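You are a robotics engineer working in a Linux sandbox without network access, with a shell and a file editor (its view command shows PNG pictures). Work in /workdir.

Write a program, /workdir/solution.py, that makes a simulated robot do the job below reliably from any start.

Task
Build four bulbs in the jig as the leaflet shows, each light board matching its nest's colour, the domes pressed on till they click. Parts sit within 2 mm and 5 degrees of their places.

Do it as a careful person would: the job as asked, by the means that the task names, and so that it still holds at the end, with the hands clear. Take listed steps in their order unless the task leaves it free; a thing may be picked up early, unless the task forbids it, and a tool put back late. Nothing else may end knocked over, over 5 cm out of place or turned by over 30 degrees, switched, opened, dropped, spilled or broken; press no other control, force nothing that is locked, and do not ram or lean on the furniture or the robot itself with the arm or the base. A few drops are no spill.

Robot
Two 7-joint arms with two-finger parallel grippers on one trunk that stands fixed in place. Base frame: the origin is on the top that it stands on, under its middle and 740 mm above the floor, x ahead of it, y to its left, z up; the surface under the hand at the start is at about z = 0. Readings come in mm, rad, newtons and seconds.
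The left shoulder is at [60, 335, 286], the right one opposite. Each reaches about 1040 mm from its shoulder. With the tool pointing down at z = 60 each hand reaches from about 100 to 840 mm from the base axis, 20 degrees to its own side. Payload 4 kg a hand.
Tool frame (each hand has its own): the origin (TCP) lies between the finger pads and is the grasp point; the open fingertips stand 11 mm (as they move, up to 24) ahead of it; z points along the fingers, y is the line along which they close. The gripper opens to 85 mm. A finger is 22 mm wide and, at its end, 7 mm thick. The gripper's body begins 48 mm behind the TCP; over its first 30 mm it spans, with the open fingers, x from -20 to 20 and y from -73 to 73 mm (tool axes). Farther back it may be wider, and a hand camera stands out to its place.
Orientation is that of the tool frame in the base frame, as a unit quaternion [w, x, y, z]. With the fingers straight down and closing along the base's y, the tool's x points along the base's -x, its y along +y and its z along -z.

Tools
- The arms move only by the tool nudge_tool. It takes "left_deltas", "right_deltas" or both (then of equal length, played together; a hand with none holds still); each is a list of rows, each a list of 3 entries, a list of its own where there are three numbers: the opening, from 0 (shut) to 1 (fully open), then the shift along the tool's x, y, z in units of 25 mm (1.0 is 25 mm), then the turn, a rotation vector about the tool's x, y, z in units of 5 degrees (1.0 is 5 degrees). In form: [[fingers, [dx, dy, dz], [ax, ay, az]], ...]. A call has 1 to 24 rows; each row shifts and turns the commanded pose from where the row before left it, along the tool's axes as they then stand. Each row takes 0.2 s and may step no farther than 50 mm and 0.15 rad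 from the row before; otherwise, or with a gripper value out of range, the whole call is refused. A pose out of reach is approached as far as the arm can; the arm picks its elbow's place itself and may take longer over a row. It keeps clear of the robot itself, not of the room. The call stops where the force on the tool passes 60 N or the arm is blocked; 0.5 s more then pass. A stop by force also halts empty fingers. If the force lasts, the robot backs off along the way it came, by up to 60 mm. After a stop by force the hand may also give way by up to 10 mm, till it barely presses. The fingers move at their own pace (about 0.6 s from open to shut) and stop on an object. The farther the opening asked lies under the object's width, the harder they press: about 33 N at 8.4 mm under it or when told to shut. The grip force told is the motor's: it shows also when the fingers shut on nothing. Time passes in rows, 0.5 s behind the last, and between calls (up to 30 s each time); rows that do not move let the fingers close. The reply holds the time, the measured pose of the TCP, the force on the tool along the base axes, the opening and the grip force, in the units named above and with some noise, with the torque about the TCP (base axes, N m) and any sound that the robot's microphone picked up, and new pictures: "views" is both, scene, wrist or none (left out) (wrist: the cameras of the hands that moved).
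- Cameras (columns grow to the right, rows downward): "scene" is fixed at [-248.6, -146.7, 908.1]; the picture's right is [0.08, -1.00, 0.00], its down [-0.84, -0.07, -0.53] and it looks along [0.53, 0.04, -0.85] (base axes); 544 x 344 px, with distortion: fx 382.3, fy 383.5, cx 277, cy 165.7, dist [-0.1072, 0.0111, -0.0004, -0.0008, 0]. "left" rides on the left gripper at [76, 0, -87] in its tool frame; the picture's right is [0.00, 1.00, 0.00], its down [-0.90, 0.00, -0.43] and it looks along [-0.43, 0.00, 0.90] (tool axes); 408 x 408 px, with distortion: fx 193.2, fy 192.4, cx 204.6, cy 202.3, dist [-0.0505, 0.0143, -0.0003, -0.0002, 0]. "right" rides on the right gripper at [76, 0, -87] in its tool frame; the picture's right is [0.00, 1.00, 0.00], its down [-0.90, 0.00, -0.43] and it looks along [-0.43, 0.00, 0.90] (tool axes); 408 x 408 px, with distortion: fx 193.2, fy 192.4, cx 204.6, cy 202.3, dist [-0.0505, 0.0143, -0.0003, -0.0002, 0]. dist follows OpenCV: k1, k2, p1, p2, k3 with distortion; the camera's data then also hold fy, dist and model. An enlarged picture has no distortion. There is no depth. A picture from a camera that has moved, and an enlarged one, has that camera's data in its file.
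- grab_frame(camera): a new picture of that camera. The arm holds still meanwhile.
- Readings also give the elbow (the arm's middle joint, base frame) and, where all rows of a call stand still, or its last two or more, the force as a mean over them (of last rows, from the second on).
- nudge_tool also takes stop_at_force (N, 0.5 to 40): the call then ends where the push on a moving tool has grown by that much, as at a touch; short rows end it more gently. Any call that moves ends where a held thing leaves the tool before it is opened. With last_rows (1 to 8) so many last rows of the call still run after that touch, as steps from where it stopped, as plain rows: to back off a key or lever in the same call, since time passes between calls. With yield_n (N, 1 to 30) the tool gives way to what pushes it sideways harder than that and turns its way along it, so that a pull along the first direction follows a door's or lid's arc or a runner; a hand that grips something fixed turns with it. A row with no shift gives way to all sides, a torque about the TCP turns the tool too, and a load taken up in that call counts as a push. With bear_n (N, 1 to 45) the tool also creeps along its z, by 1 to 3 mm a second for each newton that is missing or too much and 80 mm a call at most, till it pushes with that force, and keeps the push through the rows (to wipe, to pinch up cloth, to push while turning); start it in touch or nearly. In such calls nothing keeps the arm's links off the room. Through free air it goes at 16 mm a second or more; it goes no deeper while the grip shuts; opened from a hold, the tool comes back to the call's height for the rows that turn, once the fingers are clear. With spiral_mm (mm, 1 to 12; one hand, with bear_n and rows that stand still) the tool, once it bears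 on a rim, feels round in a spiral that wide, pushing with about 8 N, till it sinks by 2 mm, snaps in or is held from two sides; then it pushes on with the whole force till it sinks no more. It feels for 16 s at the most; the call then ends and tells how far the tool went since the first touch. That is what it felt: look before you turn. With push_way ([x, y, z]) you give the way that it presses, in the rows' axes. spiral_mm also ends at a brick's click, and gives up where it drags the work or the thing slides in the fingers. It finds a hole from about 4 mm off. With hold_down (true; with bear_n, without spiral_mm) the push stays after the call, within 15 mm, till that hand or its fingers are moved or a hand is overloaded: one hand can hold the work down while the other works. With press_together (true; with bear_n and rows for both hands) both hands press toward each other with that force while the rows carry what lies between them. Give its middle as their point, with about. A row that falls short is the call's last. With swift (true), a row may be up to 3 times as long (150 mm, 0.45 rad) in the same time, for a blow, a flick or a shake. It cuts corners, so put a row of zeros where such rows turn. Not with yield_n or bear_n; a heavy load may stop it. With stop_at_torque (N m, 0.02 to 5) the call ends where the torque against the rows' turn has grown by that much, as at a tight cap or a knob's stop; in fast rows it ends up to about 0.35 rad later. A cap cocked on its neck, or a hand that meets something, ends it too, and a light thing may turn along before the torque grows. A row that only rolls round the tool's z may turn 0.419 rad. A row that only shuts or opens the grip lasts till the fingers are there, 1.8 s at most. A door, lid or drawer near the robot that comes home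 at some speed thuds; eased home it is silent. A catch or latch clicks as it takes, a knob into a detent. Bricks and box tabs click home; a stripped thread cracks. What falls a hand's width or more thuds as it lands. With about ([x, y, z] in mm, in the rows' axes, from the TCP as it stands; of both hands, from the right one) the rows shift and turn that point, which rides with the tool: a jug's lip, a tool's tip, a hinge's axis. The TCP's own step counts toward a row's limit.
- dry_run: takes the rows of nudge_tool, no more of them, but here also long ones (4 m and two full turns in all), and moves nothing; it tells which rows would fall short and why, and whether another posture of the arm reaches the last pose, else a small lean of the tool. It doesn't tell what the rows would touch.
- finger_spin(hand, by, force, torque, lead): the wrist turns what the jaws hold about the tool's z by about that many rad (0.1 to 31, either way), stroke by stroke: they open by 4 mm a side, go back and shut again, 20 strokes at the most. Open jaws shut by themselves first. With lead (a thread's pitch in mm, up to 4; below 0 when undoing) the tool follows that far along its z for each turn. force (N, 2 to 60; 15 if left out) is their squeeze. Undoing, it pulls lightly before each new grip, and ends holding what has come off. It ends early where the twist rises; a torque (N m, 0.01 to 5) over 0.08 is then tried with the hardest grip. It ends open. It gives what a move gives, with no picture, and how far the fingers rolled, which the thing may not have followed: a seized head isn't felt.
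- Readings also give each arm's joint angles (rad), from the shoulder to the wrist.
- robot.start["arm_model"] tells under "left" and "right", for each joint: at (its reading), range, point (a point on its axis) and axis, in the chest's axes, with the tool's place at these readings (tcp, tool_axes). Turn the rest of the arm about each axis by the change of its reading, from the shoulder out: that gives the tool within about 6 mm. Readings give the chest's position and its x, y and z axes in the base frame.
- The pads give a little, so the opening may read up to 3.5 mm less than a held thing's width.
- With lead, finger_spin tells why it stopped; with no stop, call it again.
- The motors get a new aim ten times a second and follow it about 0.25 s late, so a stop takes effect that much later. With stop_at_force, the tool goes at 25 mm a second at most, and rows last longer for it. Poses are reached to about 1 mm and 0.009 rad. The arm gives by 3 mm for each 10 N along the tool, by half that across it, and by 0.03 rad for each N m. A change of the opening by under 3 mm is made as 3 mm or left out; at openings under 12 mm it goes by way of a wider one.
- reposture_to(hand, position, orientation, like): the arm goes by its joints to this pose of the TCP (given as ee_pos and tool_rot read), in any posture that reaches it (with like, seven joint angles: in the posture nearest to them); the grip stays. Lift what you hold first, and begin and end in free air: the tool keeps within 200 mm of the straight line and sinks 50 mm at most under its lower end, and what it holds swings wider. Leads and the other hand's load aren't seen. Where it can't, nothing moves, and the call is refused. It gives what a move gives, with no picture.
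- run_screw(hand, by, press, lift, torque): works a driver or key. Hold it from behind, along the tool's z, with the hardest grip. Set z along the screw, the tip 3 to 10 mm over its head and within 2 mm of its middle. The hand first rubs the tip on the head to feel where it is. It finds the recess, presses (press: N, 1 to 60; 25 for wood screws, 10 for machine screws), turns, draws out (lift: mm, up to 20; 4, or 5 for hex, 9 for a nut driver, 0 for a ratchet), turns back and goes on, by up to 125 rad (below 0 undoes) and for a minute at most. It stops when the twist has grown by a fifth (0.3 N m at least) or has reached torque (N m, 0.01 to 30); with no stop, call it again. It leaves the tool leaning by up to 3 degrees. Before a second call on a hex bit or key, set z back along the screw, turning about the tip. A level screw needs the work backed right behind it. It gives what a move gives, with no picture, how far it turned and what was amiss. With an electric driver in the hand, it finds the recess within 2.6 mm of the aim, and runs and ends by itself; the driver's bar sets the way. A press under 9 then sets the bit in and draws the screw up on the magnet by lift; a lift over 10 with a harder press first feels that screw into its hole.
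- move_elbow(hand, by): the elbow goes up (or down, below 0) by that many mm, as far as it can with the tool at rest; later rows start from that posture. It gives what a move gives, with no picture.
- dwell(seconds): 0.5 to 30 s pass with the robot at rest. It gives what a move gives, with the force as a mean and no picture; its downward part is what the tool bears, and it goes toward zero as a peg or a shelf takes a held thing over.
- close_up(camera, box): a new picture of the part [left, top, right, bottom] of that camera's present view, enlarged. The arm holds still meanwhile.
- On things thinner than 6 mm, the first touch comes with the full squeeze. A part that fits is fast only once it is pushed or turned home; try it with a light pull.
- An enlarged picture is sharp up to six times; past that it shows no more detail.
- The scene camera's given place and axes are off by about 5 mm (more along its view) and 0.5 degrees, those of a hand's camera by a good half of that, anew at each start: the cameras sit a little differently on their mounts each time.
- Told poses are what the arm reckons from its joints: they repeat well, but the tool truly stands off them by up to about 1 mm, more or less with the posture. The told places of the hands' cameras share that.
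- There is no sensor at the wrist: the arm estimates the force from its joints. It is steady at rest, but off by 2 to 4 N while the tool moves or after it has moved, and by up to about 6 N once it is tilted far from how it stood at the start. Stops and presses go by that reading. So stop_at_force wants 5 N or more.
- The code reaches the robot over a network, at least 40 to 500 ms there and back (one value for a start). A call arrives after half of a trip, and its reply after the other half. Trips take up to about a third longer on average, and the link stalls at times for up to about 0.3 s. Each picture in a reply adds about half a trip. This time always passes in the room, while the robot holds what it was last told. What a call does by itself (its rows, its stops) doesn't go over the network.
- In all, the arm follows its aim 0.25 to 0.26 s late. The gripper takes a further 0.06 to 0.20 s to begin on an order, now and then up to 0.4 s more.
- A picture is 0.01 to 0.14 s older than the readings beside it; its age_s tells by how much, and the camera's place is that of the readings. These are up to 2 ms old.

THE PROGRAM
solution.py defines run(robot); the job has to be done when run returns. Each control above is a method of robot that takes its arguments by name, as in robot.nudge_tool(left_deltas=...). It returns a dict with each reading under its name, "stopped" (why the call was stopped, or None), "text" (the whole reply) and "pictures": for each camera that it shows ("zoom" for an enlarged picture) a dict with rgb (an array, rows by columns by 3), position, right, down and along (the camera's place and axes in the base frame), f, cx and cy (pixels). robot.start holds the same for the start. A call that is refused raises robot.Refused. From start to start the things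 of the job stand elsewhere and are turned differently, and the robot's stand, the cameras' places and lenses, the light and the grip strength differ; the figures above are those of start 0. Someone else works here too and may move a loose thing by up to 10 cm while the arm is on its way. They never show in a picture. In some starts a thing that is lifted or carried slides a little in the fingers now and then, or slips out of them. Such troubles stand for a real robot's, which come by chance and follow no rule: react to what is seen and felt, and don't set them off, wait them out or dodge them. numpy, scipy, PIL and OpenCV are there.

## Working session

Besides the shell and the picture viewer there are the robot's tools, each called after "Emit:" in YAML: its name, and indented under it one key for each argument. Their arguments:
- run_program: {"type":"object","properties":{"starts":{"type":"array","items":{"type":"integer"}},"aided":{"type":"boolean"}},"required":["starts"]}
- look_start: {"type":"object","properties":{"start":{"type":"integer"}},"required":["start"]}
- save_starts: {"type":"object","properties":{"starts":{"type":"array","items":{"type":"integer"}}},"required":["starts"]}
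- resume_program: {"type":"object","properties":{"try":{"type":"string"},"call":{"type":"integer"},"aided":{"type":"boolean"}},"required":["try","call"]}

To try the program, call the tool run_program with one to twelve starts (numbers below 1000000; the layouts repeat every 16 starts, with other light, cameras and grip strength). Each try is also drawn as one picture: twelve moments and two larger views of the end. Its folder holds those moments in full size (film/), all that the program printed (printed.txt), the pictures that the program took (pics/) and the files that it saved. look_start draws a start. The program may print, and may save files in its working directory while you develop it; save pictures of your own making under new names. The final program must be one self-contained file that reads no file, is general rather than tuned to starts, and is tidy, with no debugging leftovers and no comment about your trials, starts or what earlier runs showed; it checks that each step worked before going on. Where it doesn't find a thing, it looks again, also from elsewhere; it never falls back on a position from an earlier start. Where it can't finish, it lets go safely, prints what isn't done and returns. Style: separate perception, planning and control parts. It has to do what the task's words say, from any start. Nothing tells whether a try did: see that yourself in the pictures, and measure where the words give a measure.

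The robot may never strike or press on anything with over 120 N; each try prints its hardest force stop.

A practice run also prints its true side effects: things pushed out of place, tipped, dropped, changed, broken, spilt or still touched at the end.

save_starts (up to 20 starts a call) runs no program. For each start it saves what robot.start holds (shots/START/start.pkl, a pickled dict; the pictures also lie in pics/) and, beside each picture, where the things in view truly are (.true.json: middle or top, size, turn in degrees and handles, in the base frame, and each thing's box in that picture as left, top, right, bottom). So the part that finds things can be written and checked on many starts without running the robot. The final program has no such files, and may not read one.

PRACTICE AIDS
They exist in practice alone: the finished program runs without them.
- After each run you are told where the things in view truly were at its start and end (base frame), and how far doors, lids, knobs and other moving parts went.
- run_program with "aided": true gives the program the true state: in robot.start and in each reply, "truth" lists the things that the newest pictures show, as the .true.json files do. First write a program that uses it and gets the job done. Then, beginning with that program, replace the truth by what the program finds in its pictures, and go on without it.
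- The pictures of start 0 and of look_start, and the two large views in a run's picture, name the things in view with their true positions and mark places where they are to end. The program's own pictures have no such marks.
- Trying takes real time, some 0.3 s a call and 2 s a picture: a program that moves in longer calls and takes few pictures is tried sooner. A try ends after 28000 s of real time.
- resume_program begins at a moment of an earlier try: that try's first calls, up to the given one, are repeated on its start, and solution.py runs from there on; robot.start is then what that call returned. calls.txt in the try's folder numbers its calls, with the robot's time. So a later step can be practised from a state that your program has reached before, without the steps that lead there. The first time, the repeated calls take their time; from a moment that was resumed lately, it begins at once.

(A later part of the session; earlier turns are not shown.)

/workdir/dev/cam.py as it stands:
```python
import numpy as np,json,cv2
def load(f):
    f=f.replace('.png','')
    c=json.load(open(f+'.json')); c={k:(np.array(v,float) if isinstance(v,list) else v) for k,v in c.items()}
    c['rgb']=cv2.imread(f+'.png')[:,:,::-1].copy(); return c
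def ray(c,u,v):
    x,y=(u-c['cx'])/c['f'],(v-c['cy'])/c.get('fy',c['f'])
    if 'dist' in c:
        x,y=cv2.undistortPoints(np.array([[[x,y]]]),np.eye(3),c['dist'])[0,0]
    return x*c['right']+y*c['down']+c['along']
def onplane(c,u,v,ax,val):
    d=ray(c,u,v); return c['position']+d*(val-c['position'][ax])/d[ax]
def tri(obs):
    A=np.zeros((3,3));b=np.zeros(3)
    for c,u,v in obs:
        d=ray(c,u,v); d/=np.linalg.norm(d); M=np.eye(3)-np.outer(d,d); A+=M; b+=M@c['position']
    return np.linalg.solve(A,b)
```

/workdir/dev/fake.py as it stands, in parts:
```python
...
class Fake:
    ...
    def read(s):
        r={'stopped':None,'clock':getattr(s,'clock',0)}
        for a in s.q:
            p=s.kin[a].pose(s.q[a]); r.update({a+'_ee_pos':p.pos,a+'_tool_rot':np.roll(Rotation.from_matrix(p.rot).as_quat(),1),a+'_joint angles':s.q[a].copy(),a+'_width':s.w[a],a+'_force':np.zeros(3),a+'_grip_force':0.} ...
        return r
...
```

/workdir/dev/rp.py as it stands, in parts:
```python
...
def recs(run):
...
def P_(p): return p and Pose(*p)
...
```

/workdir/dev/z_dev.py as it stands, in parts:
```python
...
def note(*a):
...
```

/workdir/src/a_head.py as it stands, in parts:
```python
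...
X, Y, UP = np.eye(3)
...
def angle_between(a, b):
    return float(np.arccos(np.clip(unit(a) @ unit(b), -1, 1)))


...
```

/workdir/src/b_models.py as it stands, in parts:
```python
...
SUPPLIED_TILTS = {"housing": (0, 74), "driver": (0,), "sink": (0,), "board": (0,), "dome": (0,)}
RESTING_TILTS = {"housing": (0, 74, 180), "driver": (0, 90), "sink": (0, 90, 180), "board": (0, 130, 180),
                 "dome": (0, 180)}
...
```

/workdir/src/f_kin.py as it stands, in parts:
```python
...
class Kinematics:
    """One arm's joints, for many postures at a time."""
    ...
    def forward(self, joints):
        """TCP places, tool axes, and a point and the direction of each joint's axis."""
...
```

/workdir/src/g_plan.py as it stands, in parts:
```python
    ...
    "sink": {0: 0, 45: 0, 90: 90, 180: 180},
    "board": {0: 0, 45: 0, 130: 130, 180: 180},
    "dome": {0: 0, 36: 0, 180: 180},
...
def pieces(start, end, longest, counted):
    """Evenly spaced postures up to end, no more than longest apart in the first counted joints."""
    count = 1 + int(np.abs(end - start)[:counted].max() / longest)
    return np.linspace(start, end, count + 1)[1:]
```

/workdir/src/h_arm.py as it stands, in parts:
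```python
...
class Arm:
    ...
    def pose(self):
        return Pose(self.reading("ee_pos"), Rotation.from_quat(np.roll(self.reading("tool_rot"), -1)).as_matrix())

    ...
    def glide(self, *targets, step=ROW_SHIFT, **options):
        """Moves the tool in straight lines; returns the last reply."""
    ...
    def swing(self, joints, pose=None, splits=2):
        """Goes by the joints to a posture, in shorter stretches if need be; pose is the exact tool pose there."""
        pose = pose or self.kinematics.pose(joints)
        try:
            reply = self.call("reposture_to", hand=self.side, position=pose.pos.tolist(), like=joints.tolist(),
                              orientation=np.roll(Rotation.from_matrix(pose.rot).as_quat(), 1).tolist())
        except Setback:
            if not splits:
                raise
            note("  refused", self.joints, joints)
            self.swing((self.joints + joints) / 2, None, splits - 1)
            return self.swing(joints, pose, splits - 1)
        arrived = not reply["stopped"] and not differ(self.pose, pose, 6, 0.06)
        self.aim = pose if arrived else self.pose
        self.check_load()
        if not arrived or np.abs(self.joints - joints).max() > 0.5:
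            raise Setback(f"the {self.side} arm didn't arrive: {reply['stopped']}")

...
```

```bash
cd /workdir && cat dev/z_dev.py dev/rp.py dev/util.py dev/pm.py dev/stats.py; ls runs; free -m; nproc
```

```text
DEV = {}
cv2.setNumThreads(1)
np.set_printoptions(precision=1, suppress=True, linewidth=200)
import time as _time, resource as _res
_T0 = _time.time()


def note(*a):
    job = DEV.get("job")
    line = f"{job.arms[0].readings['clock']:.0f} " + " ".join(str(x) for x in a) if job else ""
    with open("log.txt", "a") as f:
        f.write(line + "\n")
    if job and ("SETBACK" in line or "NO CARRY" in line or a[0] == "end"):
        print(line, f"[real {_time.time() - _T0:.0f}" + (f" cpu {_time.process_time():.0f} MB {_res.getrusage(0).ru_maxrss // 1024}]" if a[0] == "end" else "]"))


import pickle as _pickle
_picture = Arm.picture
_count = [0]


def _logged_picture(self, box):
    view = _picture(self, box)
    _count[0] += 1
    pack = lambda p: p and (p.pos.copy(), p.rot.copy())
    part = lambda p: p and (p.kind, pack(p.pose), p.colour, p.score)
    b = DEV["job"].bench
    with open("views.pkl", "ab") as f:
        _pickle.dump(dict(n=_count[0], clock=self.readings["clock"], side=self.side, tool=pack(self.pose), width=self.width,
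                          correction=pack(self.correction), tint=self.tint, load=part(self.load), told=pack(view.told),
                          parts=[part(p) for p in b.parts], top=b.top, truth=self.readings.get('truth'), tumbled=set(b.tumbled),
                          fixed={n: pack(getattr(b, n)) for n in ("leaflet", "wall", "jig", "tray")},
                          nests=[(pack(n.pose), n.colour, [part(p) for p in n.holds.values()]) for n in b.nests]), f)
    note(f"  pic {_count[0]}")
    return view


Arm.picture = _logged_picture
exec(open('/workdir/dev/util.py').read())
def recs(run):
    d=glob.glob(f'/workdir/runs/{run.split("_")[0]}_start{run.split("_")[1]}')[0]; out=[]
    fs=sorted(glob.glob(d+'/pics/*zoom.png'))
    with open(d+'/views.pkl','rb') as f:
        while True:
            try: r=pickle.load(f)
            except EOFError: break
            if r['n']<=len(fs): r['file']=fs[r['n']-1]; out.append(r)
    log=open(d+'/log.txt').read().split('\n')
    for r in out:
        i=[k for k,l in enumerate(log) if l.endswith(f'  pic {r["n"]}')][0]; r['next']=log[i+1]; r['prev']=log[i-1]
    return out
def P_(p): return p and Pose(*p)
def Pt(p): return p and Part(p[0],P_(p[1]),p[2],p[3])
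def scene(r):
    v=View(load(r['file']),P_(r['correction'])); tool=P_(r['tool']); v.cover=hand_cover(v,tool,r['width'])
    if r['tint'] is not None: sort_colours(v,r['tint'])
    b=Bench([(60,335),(60,-335)],top=r['top'],**{n:P_(p) for n,p in r['fixed'].items()})
    b.parts=[Pt(p) for p in r['parts']]; b.nests=[Nest(P_(p),c,{h[0]:Pt(h) for h in hs}) for p,c,hs in r['nests']]
    b.tumbled=r.get('tumbled',set())
    return v,b,tool,Pt(r['load'])
import sys,glob,json,pickle,time
sys.path.insert(0,'/workdir/dev')
for _f in sorted(glob.glob('/workdir/src/*.py')): exec(compile(open(_f).read(),_f,'exec'))
from cam import load
np.set_printoptions(precision=2,suppress=True,linewidth=160)
def draw(view,items,gamma=0.7,s=2,hidden=None):
    im=cv2.resize((255*(view.rgb/255.)**gamma).astype(np.uint8),None,fx=s,fy=s,interpolation=cv2.INTER_CUBIC)
    for shape,pose in items:
        o=outline_in(view,shape,pose,hidden,max(1.5,3/view.scale_at(pose.pos)))
        for u,v in o.pixels: cv2.circle(im,(int((u+.5)*s),int((v+.5)*s)),1 if s>1 else 0,(255,0,0),-1)
    return im
def show(ims,cols,out='/tmp/m.png'):
    h=max(i.shape[0] for i in ims); w=max(i.shape[1] for i in ims)
    W=np.zeros((h*((len(ims)+cols-1)//cols),w*cols,3),np.uint8)
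    for k,i in enumerate(ims): W[(k//cols)*h:(k//cols)*h+i.shape[0],(k%cols)*w:(k%cols)*w+i.shape[1]]=i
    cv2.imwrite(out,W[:,:,::-1])
def note(*a): print(*a)
import sys,cv2,numpy as np,glob
# usage: pm.py cols size run:pic ...
cols,size=int(sys.argv[1]),int(sys.argv[2]); ims=[]; run=None
for a in sys.argv[3:]:
    if ':' in a: run,a=a.split(':')
    d=glob.glob(f'/workdir/runs/{run.split("_")[0]}_start{run.split("_")[1]}')[0]
    f=sorted(glob.glob(d+'/pics/*zoom.png'))[int(a)-1]
    im=cv2.resize(cv2.imread(f),(size,size),interpolation=cv2.INTER_AREA); im=(255*(im/255.)**0.75).astype(np.uint8)
    cv2.putText(im,f'{run}:{a}',(3,14),0,0.45,(0,255,255),1); ims.append(im)
W=np.zeros((size*((len(ims)+cols-1)//cols),size*cols,3),np.uint8)
for k,i in enumerate(ims): W[k//cols*size:(k//cols+1)*size,k%cols*size:(k%cols+1)*size]=i
cv2.imwrite('/tmp/m.png',W)
import sys,glob,re,numpy as np,collections
rows=collections.defaultdict(list)
num=lambda s:[float(x) for x in re.findall(r'-?\d+\.\d*',s)]
for d in sorted(sum([glob.glob(f'/workdir/runs/{a}*') for a in sys.argv[1:]],[])):
    kind=pic=None
    for l in open(d+'/log.txt'):
        w=l.split()
        if len(w)>2 and w[1] in('housing','driver','sink','board','dome') and w[0].isdigit(): kind=w[1]
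        if len(w)>2 and w[1]=='pic': pic=w[2]
        if len(w)>2 and w[1] in('held','placed','seat','grasped','press'):
            v=num(l); rows[kind,w[1]].append(v); odd=False
            if w[1]=='held': odd=np.hypot(v[0]+.7,v[1])>1.6 or v[4]<0.4
            if w[1]=='placed': odd=np.hypot(v[0],v[1])>1.9+(kind=='driver') or v[5]<(0.25 if kind=='driver' else .38)
            if w[1]=='seat': odd=np.hypot(v[0],v[1])>1.6 or v[3]<.28
            if odd: print(d[14:],pic,kind,l.strip()[:130])
        if len(w)>2 and w[1]=='down' and 'True' in l and kind!='dome': print(d[14:],pic,kind,l.strip())
np.set_printoptions(precision=2,suppress=True,linewidth=200)
for k,v in sorted(rows.items()):
    if k[1] in('held','placed') or k[1]=='press':
        n=min(map(len,v)); v=np.array([x[:n] for x in v]); sel={'held':[0,1,4,5,7,8,9],'placed':[5,8,9,10,11],'press':[0,1,2,3]}[k[1]]
        print(k,len(v),np.median(v,0)[sel],v.std(0)[sel])
002_start0
003_start0
004_start0
005_start13
005_start3
005_start6
006_start0
007_start3
007_start6
008_start16
008_start17
008_start18
008_start20
008_start21
008_start23
008_start24
008_start25
009_start26
009_start27
009_start28
009_start29
009_start30
009_start31
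010_start0
011_start0
012_start0
013_start0
014_start34
015_start32
015_start33
015_start35
015_start36
015_start37
015_start38
015_start40
015_start41
015_start43
015_start45
015_start46
015_start47
017_start48
017_start50
017_start53
017_start55
017_start56
017_start58
017_start60
017_start63
               total        used        free      shared  buff/cache   available
Mem:            3984         339        3539          13         329        3644
Swap:              0           0           0
2
```

```bash
cd /workdir && cat dev/fake.py; grep -h -i "refused" runs/017_*/log.txt runs/015_*/log.txt | cut -c1-220 | head -30
```

```text
"""Kinematic stand-in for the robot, with perception replaced by the truth: tests planning and the job's logic."""
exec(open('/workdir/dev/util.py').read())
import copy,os
B=pickle.load(open('/tmp/bench.pkl','rb')); PP={k:o for k,o,t in pickle.load(open('/tmp/parts.pkl','rb'))}; TOP=pickle.load(open('/tmp/top.pkl','rb'))
KEY={k%16:k for k in B}; DEV={}; LOG=[]
def note(*a): LOG.append(' '.join(str(x) for x in a))
ALLT={"housing":(0,74,180),"driver":(0,90),"sink":(0,90,180),"board":(0,130,180),"dome":(0,180)}
class Fake:
    class Refused(Exception): pass
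    def __init__(s,n,p_move=0.,p_slip=0.,odd=None):
        s.rng=np.random.default_rng(n); k=KEY[n%16]; s.p_move,s.p_slip=p_move,p_slip
        st=pickle.load(open(f'/workdir/shots/{n%16}/start.pkl','rb')); s.kin={}; s.q={}; s.aim={}; s.w={'left':85.,'right':85.}; s.held={'left':None,'right':None}
        s.mount={}
        for a in('left','right'):
            kin=s.kin[a]=Kinematics(st['arm_model'][a],np.array(st['chest position'])); q=np.array([st[a+'_joint angles']]); p=kin.pose(q[0])
            s.mount[a]=p.inverse()@camera_frame(st['pictures'][a])
            sh=s.rng.uniform(-1,1,3)*[70,60,0]; sh[2]=s.rng.uniform(255,355)-p.pos[2]
            if (p.pos+sh)@[.707,.707,0]>430: sh[:2]=0
            q,ok=kin.follow(q,p.pos[None],p.pos[None]+sh,p.rot[None]); s.q[a]=q[0]; s.aim[a]=kin.pose(q[0])
            st['pictures'][a]=dict(st['pictures'][a],**s.cam(a))
        b=s.b=Bench([s.kin[a].points[0][:2] for a in('right','left')],**{m:Pose(*v) for m,v in B[k].items()}); b.top=TOP[k]
        parts=[Part(kind,Pose(pos,rot),col,sc) for _,kind,col,pos,rot,sc in PP[k]]
        b.parts=[p for kind in HOLDS for p in [q for q in parts if q.kind==kind and not (q.kind=='driver' and q.lying) and not(k==30 and q.kind=='housing' and q.lying and q.middle[0]<50 and q.middle[1]<-180)][:4]]
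        s.nests=nest_row(*b.jig.pos[:2],np.arctan2(b.jig.rot[1,0],b.jig.rot[0,0])); b.nests=[Nest(p,c) for p,c in zip(s.nests,['orange']*2+['blue']*2)]
        s.clock=0; s.worst=(99,''); s.events=[]; s.start={**st,**s.read()}
    def cam(s,a):
        c=s.kin[a].pose(s.q[a])@s.mount[a]; return dict(position=c.pos,right=c.rot[:,0],down=c.rot[:,1],along=c.rot[:,2])
    def read(s):
        r={'stopped':None,'clock':getattr(s,'clock',0)}
        for a in s.q:
            p=s.kin[a].pose(s.q[a]); r.update({a+'_ee_pos':p.pos,a+'_tool_rot':np.roll(Rotation.from_matrix(p.rot).as_quat(),1),a+'_joint angles':s.q[a].copy(),a+'_width':s.w[a],a+'_force':np.zeros(3),a+'_grip_force':0.})
        return r
    def check(s,a,qs,what):
        o='left' if a=='right' else 'right'
        room=Room(s.b,s.kin[a],s.kin[o].spheres(s.q[o]),s.w[a],floor=0.,load=s.held[a])
        pos,rot=s.kin[a].forward(qs)[:2]
        g={'links':room.for_links(qs).min()*50,'hand':room.gap(place_spheres(HAND_SPHERES,pos,rot),0.).min()}
        if what=='swing': g['fingers']=room.gap(place_spheres(room.fingers,pos,rot),0.).min()
        m=min(g,key=g.get)
        if g[m]<s.worst[0]: s.worst=(round(float(g[m])),f'{a} {m} {what} t{s.clock:.0f}')
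    def scatter(s,part,near,lo,hi,tilt):
        for _ in range(500):
            xy=near*[1,1,0]+s.rng.uniform(lo,hi)*heading(s.rng.uniform(0,7)); p=Part(part.kind,resting_pose(part.kind,np.radians(tilt),s.rng.uniform(0,7)).shifted(xy),part.colour,.6)
            pts=part_spheres(p)[:,:3]
            if min([s.b.to_tall(pts).min(),s.b.to_jig(pts).min(),s.b.to_tray(pts).min()]+[o.distance(pts).min() for o in s.b.parts+s.b.built])>3 and xy@[.707,.707,0]>-230 and xy@[.707,-.707,0]<820: return p
    def nudge_tool(s,left_deltas=None,right_deltas=None,**o):
        a='left' if left_deltas else 'right'; qs=[]; heard=None
        for f,d,r in left_deltas or right_deltas:
            assert np.linalg.norm(d)<=2 and np.linalg.norm(r)*np.radians(5)<=.15
            s.aim[a]=t=s.aim[a]@Pose(np.array(d)*25,turn(np.radians(r)*5)); q=s.q[a][None]
            for _ in range(3): q,m=s.kin[a].step(q,t.pos[None],t.rot[None])
            s.q[a]=q[0]; qs.append(q[0]); s.clock+=.2; w=f*85; tool=s.kin[a].pose(q[0])
            if s.held[a] and w>s.held[a].hold.width:
                p=s.held[a].carried_by(tool); s.held[a]=None
                n=[n for n in s.b.nests if flat_distance(n.pose.pos,p.middle)<5]
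                if n:
                    assert len(n[0].holds)==STEPS.index(p.kind) and p.tilt<.05 and p.colour in(None,n[0].colour); p.pose=n[0].pose.shifted(SEATS[p.kind].base*UP); n[0].holds[p.kind]=p
                else:
                    T=SET_DOWN_TILTS[p.kind]; t0=min(T,key=lambda t:abs(t-np.degrees(p.tilt))); s.b.parts.append(settled(p,np.radians(T[t0]))); s.events.append(f'{p.kind}>{t0}')
            if not s.held[a] and w<s.w[a]:
                for p in list(s.b.parts):
                    h=hold_for(p)
                    if np.linalg.norm(tool.local(p.pose.apply(h.pinch*UP))-[0,0,15])<14 and w<h.width:
                        s.b.parts.remove(p)
                        if s.rng.random()<s.p_move and p.upright: s.b.parts.append(s.scatter(p,p.middle,60,100,0)); s.events.append(f'mv {p.kind}{s.b.parts[-1].middle[:2].round()}')
                        else: s.held[a]=as_load(p,tool)
            s.w[a]=s.held[a].hold.width if s.held[a] else w
            if w<1 and any('dome' in n.holds and np.linalg.norm(tool.pos-n.pose.pos-124*UP)<3 for n in s.b.nests): heard='snap'
        s.check(a,np.array(qs),'glide'); s.clock+=.7
        return {**s.read(),'heard':heard}
    def reposture_to(s,hand,position,orientation,like):
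        a=hand; like=np.array(like); s.check(a,np.linspace(s.q[a],like,25),'swing'); s.clock+=np.abs(like-s.q[a])[:6].max()/.3+1
        mid=s.kin[a].pose((s.q[a]+like)/2).pos
        s.aim[a]=t=Pose(np.array(position),Rotation.from_quat(np.roll(orientation,-1)).as_matrix()); q=like[None]
        for _ in range(3): q,m=s.kin[a].step(q,t.pos[None],t.rot[None])
        s.q[a]=q[0]
        if s.held[a] and s.rng.random()<s.p_slip:
            p=s.held[a]; s.held[a]=None; s.w[a]-=8; t=s.rng.choice(ALLT[p.kind]); s.b.parts.append(s.scatter(p,mid,0,150,t)); s.events.append(f'slip {p.kind}{t}{s.b.parts[-1].middle[:2].round()}')
        return s.read()
    def close_up(s,camera,box):
        L=s.start['pictures'][camera]; z=408/(box[2]-box[0]); s.clock+=.5
        return {**s.read(),'pictures':{'zoom':dict(rgb=np.zeros((408,408,3),np.uint8),f=L['f']*z,cx=(L['cx']-box[0])*z,cy=(L['cy']-box[1])*z,**s.cam(camera))}}
def _vinit(self,picture,correction=None):
    self.picture=picture; self.rgb=picture['rgb']; self.focal=picture['f']; self.centre=np.array([picture['cx'],picture['cy']]); self.told=self.camera=camera_frame(picture); self.cover=None
View.__init__=_vinit
def table_tint(v): return 0.
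def sort_colours(v,t): return v
def find_bench(views,b):
    t=DEV['rb'].b; b.leaflet,b.wall,b.jig,b.tray,b.top=t.leaflet,t.wall,t.jig,t.tray,t.top
def calibrate(views,nests): return Pose(np.zeros(3),np.eye(3)),DEV['rb'].nests,0.1
def label_colour(v,j,k): return DEV['rb'].b.nests[k].colour
def visible(v,p):
    return v.camera.local(p.middle)[2]>50 and v.inside(v.project(p.middle),10) and (DEV['rb'].b.to_tall(np.linspace(v.camera.pos,p.middle,40))>0).all() and not v.cover(part_spheres(p)[:,:3]).mean()>.5
def overview(v,b): return v
def parts_in(v,r,b): return [copy.copy(p) for p in DEV['rb'].b.parts if visible(v,p)]
def shows_gone(v,p): return visible(v,p) and not any(flat_distance(p.middle,o.middle)<15 for o in DEV['rb'].b.parts)
def fit_held(v,p,t,*a): return p.pose
def fit_seat(v,n,h): return n.pose
def check_seated(*a): return True
exec(open('/workdir/dev/fake_more.py').read())
def one(args):
    n,pm,ps=args; LOG.clear(); rb=DEV['rb']=Fake(n,pm,ps); t=time.time()
    import io,contextlib,traceback
    with contextlib.redirect_stdout(io.StringIO()):
        try: run(rb)
        except Exception: LOG.append('SETBACK CRASH '+traceback.format_exc()[-700:])
    open(f'/tmp/fake_{n}.log','w').write('\n'.join(LOG))
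    done=[len(x.holds) for x in rb.b.nests]
    import collections
    bad=dict(collections.Counter(l[:700 if 'CRASH' in l else 60] for l in LOG if l.startswith(('SETBACK','NO CARRY')) and "isn't in the" not in l and 'no way to grasp' not in l))
    return f"{n} {'OK' if done==[5]*4 else done} {rb.clock:.0f}s cpu {time.time()-t:.0f} worst {rb.worst} {' '.join(rb.events)[:300]} {bad or ''}"
if __name__=='__main__':
    import multiprocessing as mp
    pm,ps=float(sys.argv[1]),float(sys.argv[2]); ns=eval(sys.argv[3])
    with mp.Pool(2) as Q:
        for r in Q.imap(one,[(n,pm,ps) for n in ns]): print(r,flush=True)
114   refused [-0.5  0.5 -0.   1.6  0.   1.   0.4] [-0.3  1.2  0.   2.  -0.7  1.8  0. ]
116   refused [-0.4  0.9 -0.   1.8 -0.4  1.4  0.2] [-0.3  1.2  0.   2.  -0.7  1.8  0. ]
154   refused [-0.4  0.7  0.   2.1 -0.5  1.5  1.4] [-0.9  1.4  0.   2.5 -1.1  1.6  0.6]
156   refused [-0.7  1.   0.   2.3 -0.8  1.5  1. ] [-0.9  1.4  0.   2.5 -1.1  1.6  0.6]
192   refused [ 0.6  0.8 -0.   1.9  0.5  1.5  2.5] [1.  1.3 0.  2.4 0.9 1.6 2.6]
194   refused [ 0.8  1.1 -0.1  2.2  0.7  1.6  2.5] [1.  1.3 0.  2.4 0.9 1.6 2.6]
388   refused [0.3 0.7 0.  2.  0.4 1.3 0.2] [ 0.8  1.2  0.   2.   0.8  1.7 -0.1]
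390   refused [0.5 1.  0.  2.  0.6 1.5 0.1] [ 0.8  1.2  0.   2.   0.8  1.7 -0.1]
187   refused [-0.5  0.8 -0.   2.1 -0.6  1.2  0.5] [-0.9  1.2  0.   2.1 -1.2  1.8  0.2]
189   refused [-0.7  1.  -0.   2.1 -0.9  1.5  0.3] [-0.9  1.2  0.   2.1 -1.2  1.8  0.2]
237   refused [-0.3  0.7 -0.   2.3 -0.6  1.3 -0. ] [-1.   1.3  0.   2.3 -1.3  1.8  0.5]
239   refused [-0.6  1.  -0.   2.3 -0.9  1.6  0.2] [-1.   1.3  0.   2.3 -1.3  1.8  0.5]
546   refused [-0.3  0.8 -0.   1.7 -0.8  1.3 -1.4] [-0.5  1.2  0.   1.6 -1.4  1.9 -0.3]
548   refused [-0.4  1.  -0.   1.6 -1.1  1.6 -0.9] [-0.5  1.2  0.   1.6 -1.4  1.9 -0.3]
127   refused [ 0.3  0.8  0.   1.9  0.5  1.4 -0.7] [ 0.8  1.2  0.   2.   1.   1.9 -0.1]
129   refused [ 0.6  1.   0.   2.   0.7  1.7 -0.4] [ 0.8  1.2  0.   2.   1.   1.9 -0.1]
182   refused [ 0.1  0.4 -0.1  1.8  0.   0.9  0.6] [ 0.7  1.2  0.   2.1  0.8  1.7 -0.1]
185   refused [ 0.4  0.8 -0.   1.9  0.4  1.3  0.2] [ 0.7  1.2  0.   2.1  0.8  1.7 -0.1]
223   refused [ 0.9  0.8  0.   2.2  0.5  1.2 -0.1] [ 1.3  1.3  0.   2.4  0.9  1.6 -0.5]
226   refused [ 1.1  1.1  0.   2.3  0.7  1.4 -0.3] [ 1.3  1.3  0.   2.4  0.9  1.6 -0.5]
419   refused [ 0.3  0.3  0.7  2.3 -0.3  0.6  0.1] [0.6 0.7 0.4 2.1 0.4 1.3 1.5]
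548   refused [ 0.   0.8  0.   1.2 -0.3  1.9 -0.3] [ 0.   1.2  0.   1.7 -0.6  2.  -0.1]
550   refused [ 0.   1.  -0.   1.4 -0.4  2.  -0.2] [ 0.   1.2  0.   1.7 -0.6  2.  -0.1]
128   refused [ 0.4  0.5 -0.   1.6  0.   1.   0.6] [-0.5  1.2  0.   2.1 -0.8  1.8  0.1]
130   refused [-0.   0.9 -0.   1.8 -0.4  1.4  0.4] [-0.5  1.2  0.   2.1 -0.8  1.8  0.1]
423   refused [-0.6  0.7  0.   2.1 -0.6  1.3 -2.7] [-1.   1.2  0.   2.3 -1.3  1.6 -2.8]
426   refused [-0.8  1.   0.   2.2 -1.   1.5 -2.8] [-1.   1.2  0.   2.3 -1.3  1.6 -2.8]
470   refused [-0.5  0.8 -0.4  2.2 -0.4  1.3  0.3] [-0.9  1.2  0.   2.1 -1.1  1.9  0.1]
473   refused [-0.7  1.  -0.2  2.1 -0.8  1.6  0.2] [-0.9  1.2  0.   2.1 -1.1  1.9  0.1]
408   refused [-0.5  0.7 -0.   2.1 -0.5  1.3  0.4] [-0.9  1.2  0.   2.1 -1.1  1.8  0.1]
```

```bash
cd /workdir && cat > dev/t_ref.py <<'EOF'
exec(open('/workdir/dev/util.py').read())
import re
st=pickle.load(open('/workdir/shots/0/start.pkl','rb'))
K={a:Kinematics(st['arm_model'][a],np.array(st['chest position'])) for a in('left','right')}
kin=K['right']
d=sorted(glob.glob('/workdir/runs/017_*'))[0]
print(open(d+'/calls.txt').read()[:1500])
print(set(re.findall(r'refused[^\n]{0,200}',''.join(open(x+'/calls.txt').read()+open(x+'/printed.txt').read() for x in glob.glob('/workdir/runs/017_*')))).pop())
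EOF
OMP_NUM_THREADS=1 python3 dev/t_ref.py; grep -h -B1 -A1 -i "refus" runs/017_start48/calls.txt | cut -c1-500 | head -12; grep -h SETBACK runs/017_*/log.txt | cut -c1-400| sed 's/^[0-9]* //' | sort | uniq -c | sort -rn | head
```

```text
1 1.1 s nudge_tool
2 2.2 s nudge_tool
3 4.8 s reposture_to
4 10.8 s reposture_to
5 16.8 s reposture_to
6 17.0 s close_up
7 17.3 s close_up
8 20.1 s reposture_to
9 20.3 s close_up
10 20.6 s close_up
11 23.1 s reposture_to
12 25.4 s reposture_to
13 25.6 s close_up
14 25.9 s close_up
15 28.5 s reposture_to
16 28.7 s close_up
17 29.0 s close_up
18 33.0 s reposture_to
19 35.8 s reposture_to
20 38.8 s reposture_to
21 39.0 s close_up
22 41.0 s reposture_to
23 45.6 s reposture_to
24 45.8 s close_up
25 47.8 s reposture_to
26 56.2 s reposture_to
27 56.4 s close_up
28 71.3 s reposture_to
29 74.1 s reposture_to
30 77.9 s reposture_to
31 78.2 s close_up
32 79.8 s reposture_to
33 84.5 s reposture_to
34 84.7 s close_up
35 86.3 s reposture_to
36 91.2 s reposture_to
37 91.3 s close_up
38 93.7 s nudge_tool
39 97.6 s reposture_to
40 100.0 s reposture_to
41 102.4 s reposture_to
42 102.6 s close_up
43 108.1 s nudge_tool
44 109.8 s nudge_tool
45 111.9 s nudge_tool
46 113.5 s reposture_to
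47 116.0 s reposture_to
48 117.6 s reposture_to
49 121.0 s reposture_to
50 124.6 s reposture_to
51 128.9 s nudge_tool
52 130.8 s nudge_tool
53 132.1 s nudge_tool
54 134.2 s nudge_tool
55 136.1 s nudge_tool
56 138.4 s reposture_to
57 140.7 s reposture_to
58 140.8 s close_up
59 146.0 s nudge_tool
60 147.3 s nudge_tool
61 149.4 s nudge_tool
62 154.1 s reposture_to
63 156.4 s reposture_to
64 162.7 s reposture_to
65 164.3 s reposture_to
66 168.7 s nudge_tool
67 170.2 s nudge_tool
68 171.3 s nudge_tool
69 173.4 s nudge_
refused: it found no way there; nothing moved
```

```bash
cd /workdir && cat > dev/t_ref.py <<'EOF'
exec(open('/workdir/dev/rp.py').read())
import re
st=pickle.load(open('/workdir/shots/0/start.pkl','rb'))
K={a:Kinematics(st['arm_model'][a],np.array(st['chest position'])) for a in('left','right')}
kin=K['right']
seen=set()
for d in sorted(glob.glob('/workdir/runs/017_*')):
    for l in open(d+'/log.txt'):
        if 'refused [' in l:
            a,b=[np.array(list(map(float,x.split()))) for x in re.findall(r'\[([^\]]*)\]',l)]
            if tuple(b) in seen: continue
            seen.add(tuple(b))
            out=[]
            for q in (a,b):
                pos,rot,pts,ax=kin.forward(q)
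                out.append(f"tcp {pos[0].round()} lean {np.degrees(angle_between(rot[0][:,2],-UP)):.0f} wristz {pts[0,5,2]:.0f} elbowz {pts[0,3,2]:.0f}")
            print(d[-2:],l.split()[0],' -> '.join(out))
# accepted: lowest wrists at pictures
lo=[]
for run in ['017_48','017_50','017_53','017_55','017_56','017_58','017_60','017_63','015_32','015_40','015_43','015_45','015_36']:
    for r in recs(run):
        t=P_(r['tool']); lo.append(((t.pos-310*t.axis)[2],t.pos[2],np.degrees(angle_between(t.axis,-UP)),run,r['n']))
for x in sorted(lo)[:12]: print(x)
EOF
OMP_NUM_THREADS=1 python3 dev/t_ref.py; cat dev/x_drop.py
```

```text
48 114 tcp [ 487. -562.  187.] lean 2 wristz 496 elbowz 655 -> tcp [ 259. -187.  208.] lean 106 wristz 124 elbowz 438
48 154 tcp [ 237. -243.  200.] lean 69 wristz 312 elbowz 608 -> tcp [ 341. -239.  232.] lean 109 wristz 129 elbowz 357
48 192 tcp [ 308. -338.  159.] lean 64 wristz 295 elbowz 579 -> tcp [ 306. -393.  241.] lean 111 wristz 132 elbowz 398
48 388 tcp [ 278. -383.  131.] lean 52 wristz 323 elbowz 608 -> tcp [ 330. -366.  177.] lean 100 wristz 125 elbowz 438
50 187 tcp [ 290. -269.  108.] lean 58 wristz 274 elbowz 579 -> tcp [ 434. -347.  215.] lean 106 wristz 128 elbowz 438
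50 237 tcp [ 190. -193.  180.] lean 68 wristz 296 elbowz 608 -> tcp [ 427. -362.  215.] lean 109 wristz 116 elbowz 398
50 546 tcp [ 480. -235.  137.] lean 52 wristz 327 elbowz 579 -> tcp [ 565. -276.  220.] lean 105 wristz 142 elbowz 438
53 127 tcp [ 310. -404.  133.] lean 58 wristz 295 elbowz 579 -> tcp [ 390. -342.  234.] lean 111 wristz 125 elbowz 438
53 182 tcp [ 481. -242.  181.] lean 3 wristz 490 elbowz 674 -> tcp [ 306. -409.  201.] lean 104 wristz 128 elbowz 438
53 223 tcp [ 237. -328.  121.] lean 62 wristz 268 elbowz 579 -> tcp [ 314. -317.  241.] lean 111 wristz 132 elbowz 398
53 419 tcp [ 342. -415.  123.] lean 2 wristz 432 elbowz 687 -> tcp [ 250. -426.  178.] lean 62 wristz 322 elbowz 606
53 548 tcp [ 440. -242.  235.] lean 47 wristz 448 elbowz 579 -> tcp [ 271. -170.  203.] lean 103 wristz 133 elbowz 438
55 128 tcp [ 507. -140.  187.] lean 2 wristz 496 elbowz 655 -> tcp [ 293. -209.  230.] lean 109 wristz 128 elbowz 438
55 423 tcp [ 298. -287.  151.] lean 59 wristz 312 elbowz 608 -> tcp [ 424. -343.  181.] lean 97 wristz 144 elbowz 438
55 470 tcp [ 178. -202.  192.] lean 72 wristz 286 elbowz 581 -> tcp [ 407. -345.  248.] lean 113 wristz 128 elbowz 438
56 408 tcp [ 268. -279.  146.] lean 58 wristz 312 elbowz 608 -> tcp [ 407. -334.  219.] lean 107 wristz 128 elbowz 438
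56 549 tcp [ 189. -300.  148.] lean 61 wristz 296 elbowz 608 -> tcp [ 317. -385.  210.] lean 108 wristz 116 elbowz 398
58 136 tcp [ 226. -244.  141.] lean 57 wristz 312 elbowz 608 -> tcp [ 339. -249.  197.] lean 103 wristz 128 elbowz 438
58 248 tcp [ 345. -346.  101.] lean 58 wristz 263 elbowz 547 -> tcp [ 418. -388.  203.] lean 105 wristz 124 elbowz 438
58 476 tcp [ 316. -233.  168.] lean 53 wristz 356 elbowz 608 -> tcp [ 266. -153.  162.] lean 95 wristz 134 elbowz 438
58 604 tcp [ 327. -282.  271.] lean 56 wristz 446 elbowz 655 -> tcp [ 265. -158.  174.] lean 98 wristz 132 elbowz 398
60 108 tcp [ 512. -189.  139.] lean 3 wristz 448 elbowz 633 -> tcp [ 350. -332.  255.] lean 114 wristz 128 elbowz 438
60 142 tcp [ 231. -278.  121.] lean 62 wristz 268 elbowz 579 -> tcp [ 303. -231.  210.] lean 108 wristz 116 elbowz 398
60 188 tcp [ 608. -329.  222.] lean 2 wristz 531 elbowz 633 -> tcp [ 333. -232.  186.] lean 101 wristz 124 elbowz 438
60 451 tcp [ 328. -254.  300.] lean 75 wristz 381 elbowz 633 -> tcp [ 396. -276.  214.] lean 106 wristz 129 elbowz 357
60 451 tcp [ 328. -254.  300.] lean 75 wristz 381 elbowz 633 -> tcp [ 360. -249.  279.] lean 105 wristz 199 elbowz 513
63 160 tcp [ 404. -382.  178.] lean 59 wristz 338 elbowz 547 -> tcp [ 345. -395.  207.] lean 104 wristz 133 elbowz 438
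63 205 tcp [ 272. -300.  146.] lean 58 wristz 312 elbowz 608 -> tcp [ 405. -368.  219.] lean 107 wristz 128 elbowz 438
63 410 tcp [ 414. -426.  154.] lean 53 wristz 338 elbowz 547 -> tcp [ 361. -397.  167.] lean 97 wristz 127 elbowz 438
63 458 tcp [ 403. -384.  116.] lean 55 wristz 296 elbowz 547 -> tcp [ 357. -401.  197.] lean 103 wristz 127 elbowz 438
63 551 tcp [ 235. -329.  131.] lean 64 wristz 265 elbowz 579 -> tcp [ 343. -419.  187.] lean 100 wristz 132 elbowz 398
(np.float64(316.75438462361046), np.float64(109.5), np.float64(48.04378302377195), '015_32', 26)
(np.float64(325.57167089040723), np.float64(122.8), np.float64(49.148393701602984), '015_32', 27)
(np.float64(349.6488662182519), np.float64(112.4), np.float64(40.0646268097166), '017_63', 46)
(np.float64(360.9322316299092), np.float64(110.0), np.float64(35.9569104886166), '015_43', 19)
(np.float64(374.19659565707934), np.float64(126.0), np.float64(36.80929521621237), '015_43', 20)
(np.float64(377.5781583902884), np.float64(129.7), np.float64(36.90741358400977), '015_43', 18)
(np.float64(377.8415167533336), np.float64(129.2), np.float64(36.671826774235015), '015_36', 26)
(np.float64(379.92613571072405), np.float64(129.5), np.float64(36.115909938420316), '015_45', 35)
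(np.float64(380.94573699234076), np.float64(130.0), np.float64(35.95265919981328), '015_40', 35)
(np.float64(383.6696041237815), np.float64(133.0), np.float64(36.0394955030388), '015_40', 34)
(np.float64(385.1549882566323), np.float64(133.2), np.float64(35.633719968940575), '015_45', 34)
(np.float64(391.3404971248897), np.float64(140.2), np.float64(35.89130314076817), '015_45', 33)


def run(robot):
    job = Job(robot)
    DEV["job"] = job
    right, left = job.arms
    job.scout.prepare()
    rng = np.random.default_rng(int(abs(right.lens["cx"]) * 1e4) % 100000 + int(abs(right.correction.pos[0]) * 1e4))
    b, pl = job.bench, job.planner
    name = lambda t: t["name"].split()[-1]
    for kind, mode in [("sink", "flip"), ("board", "flip"), ("dome", "flip"), ("driver", "slip"), ("sink", "slip"), ("board", "slip"),
                       ("dome", "slip"), ("board", "flip"), ("sink", "flip"), ("housing", "slip"), ("dome", "flip")]:
        try:
            opts = [c for p in b.parts if p.kind == kind and p.upright and p.score > 0.35 for c in pl.carries(p, b.nests[1:2]) if c.arm is right]
            if not opts:
                continue
            carry = min(opts, key=lambda c: c.cost)
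            job.handler.take(carry)
            arm = carry.arm
            spot = pl.free_spots([])[0]
            room = pl.room(arm, 60, floor=40, load=arm.load)
            pitch = 0 if mode == "slip" else np.radians(rng.uniform(88, 112) if kind != "sink" else rng.uniform(80, 115))
            z = 120 if mode == "slip" else 130 + 300 * max(0, -np.cos(pitch))
            tools = [Pose(spot + z * UP, tool_axes(y, -pitch if 0 else pitch * sg)) for y in YAWS for sg in (1, -1)]
            job.mover.go(arm, nearest(arm, pl.stations(arm, room, tools)), 40)
            tilt0, width = np.degrees(arm.held.tilt), arm.load.hold.width
            arm.load = None
            if mode == "slip":
                d = heading(rng.uniform(0, 7)) * 30
                arm.glide(arm.aim.shifted(-3 * d))
                rows = arm.rows_to([arm.aim.shifted(5 * d)], 30.01)
                for r in rows[1:]:
                    r[0] = (width + 3) / 85
                arm.opening = width + 3
                arm.call("nudge_tool", right_deltas=rows)
                arm.aim = arm.aim.shifted(5 * d)
            else:
                arm.set_opening(width + 10)
            arm.call("dwell", seconds=3)
            old = [p.middle for p in b.parts]
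            job.scout.view_of(spot, 330, [right])
            new = [t for t in arm.readings["truth"] if name(t) == kind and all(flat_distance(np.array(t["centre"]), m) > 15 for m in old)]
            note("DROP", kind, mode, f"{tilt0:.0f}", spot, [(t["centre"], t["tilt"]) for t in new])
            print(kind, mode, f"{tilt0:.0f}", [(round(flat_distance(np.array(t["centre"]), spot)), t["centre"][2], t["tilt"]) for t in new])
            for t in new[:1]:
                c = np.array(t["centre"])
                b.parts.append(Part(kind, resting_pose(kind, np.radians(t["tilt"]), 0).shifted(c * [1, 1, 0]), carry.part.colour, 0.1))
                for dist in (190, 190):
                    job.scout.view_of(c, dist, [right], 75)
        except Setback as e:
            print(kind, "setback", e)
            job.free_hands()
```

```bash
cd /workdir && python3 - <<'EOF'
import re
def sub(f,a,b,n=1):
    s=open(f).read(); assert a in s,(f,a); open(f,'w').write(s.replace(a,b) if n==0 else s.replace(a,b,n))
sub('src/b_models.py','"board": (0, 130, 180)','"board": (0, 133, 180)')
sub('src/g_plan.py','130: 130','133: 133')
sub('dev/fake.py','(0,130,180)','(0,133,180)')
sub('src/h_arm.py','''        """Goes by the joints to a posture, in shorter stretches if need be; pose is the exact tool pose there."""
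''','''        """Goes by the joints to a posture; pose is the exact tool pose there.

        If that is refused it goes in shorter stretches, and those at last by tool moves.
        """
''')
sub('src/h_arm.py','''            if not splits:
                raise
            note("  refused", self.joints, joints)
            self.swing((self.joints + joints) / 2, None, splits - 1)
            return self.swing(joints, pose, splits - 1)
''','''            note("  refused", self.joints, joints)
            if splits:
                self.swing((self.joints + joints) / 2, None, splits - 1)
                return self.swing(joints, pose, splits - 1)
            reply = self.glide(*[self.kinematics.pose(via) for via in pieces(self.joints, joints, 0.08, 7)[:-1]], pose)
''')
EOF
cat > dev/ed.py <<'EOF'
def sub(f,a,b,n=1):
    f='/workdir/'+f; s=open(f).read(); assert a in s,(f,a); assert n==0 or s.count(a)==1,(f,'ambiguous',a); open(f,'w').write(s.replace(a,b))
def between(f,a,b,new):
    """replace from the start of a up to (not including) b"""
    f='/workdir/'+f; s=open(f).read(); i=s.index(a); j=s.index(b,i) if b else len(s); open(f,'w').write(s[:i]+new+s[j:])
EOF
dev/build.sh dev/z_dev.py
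```

```text
2102 solution.py
```

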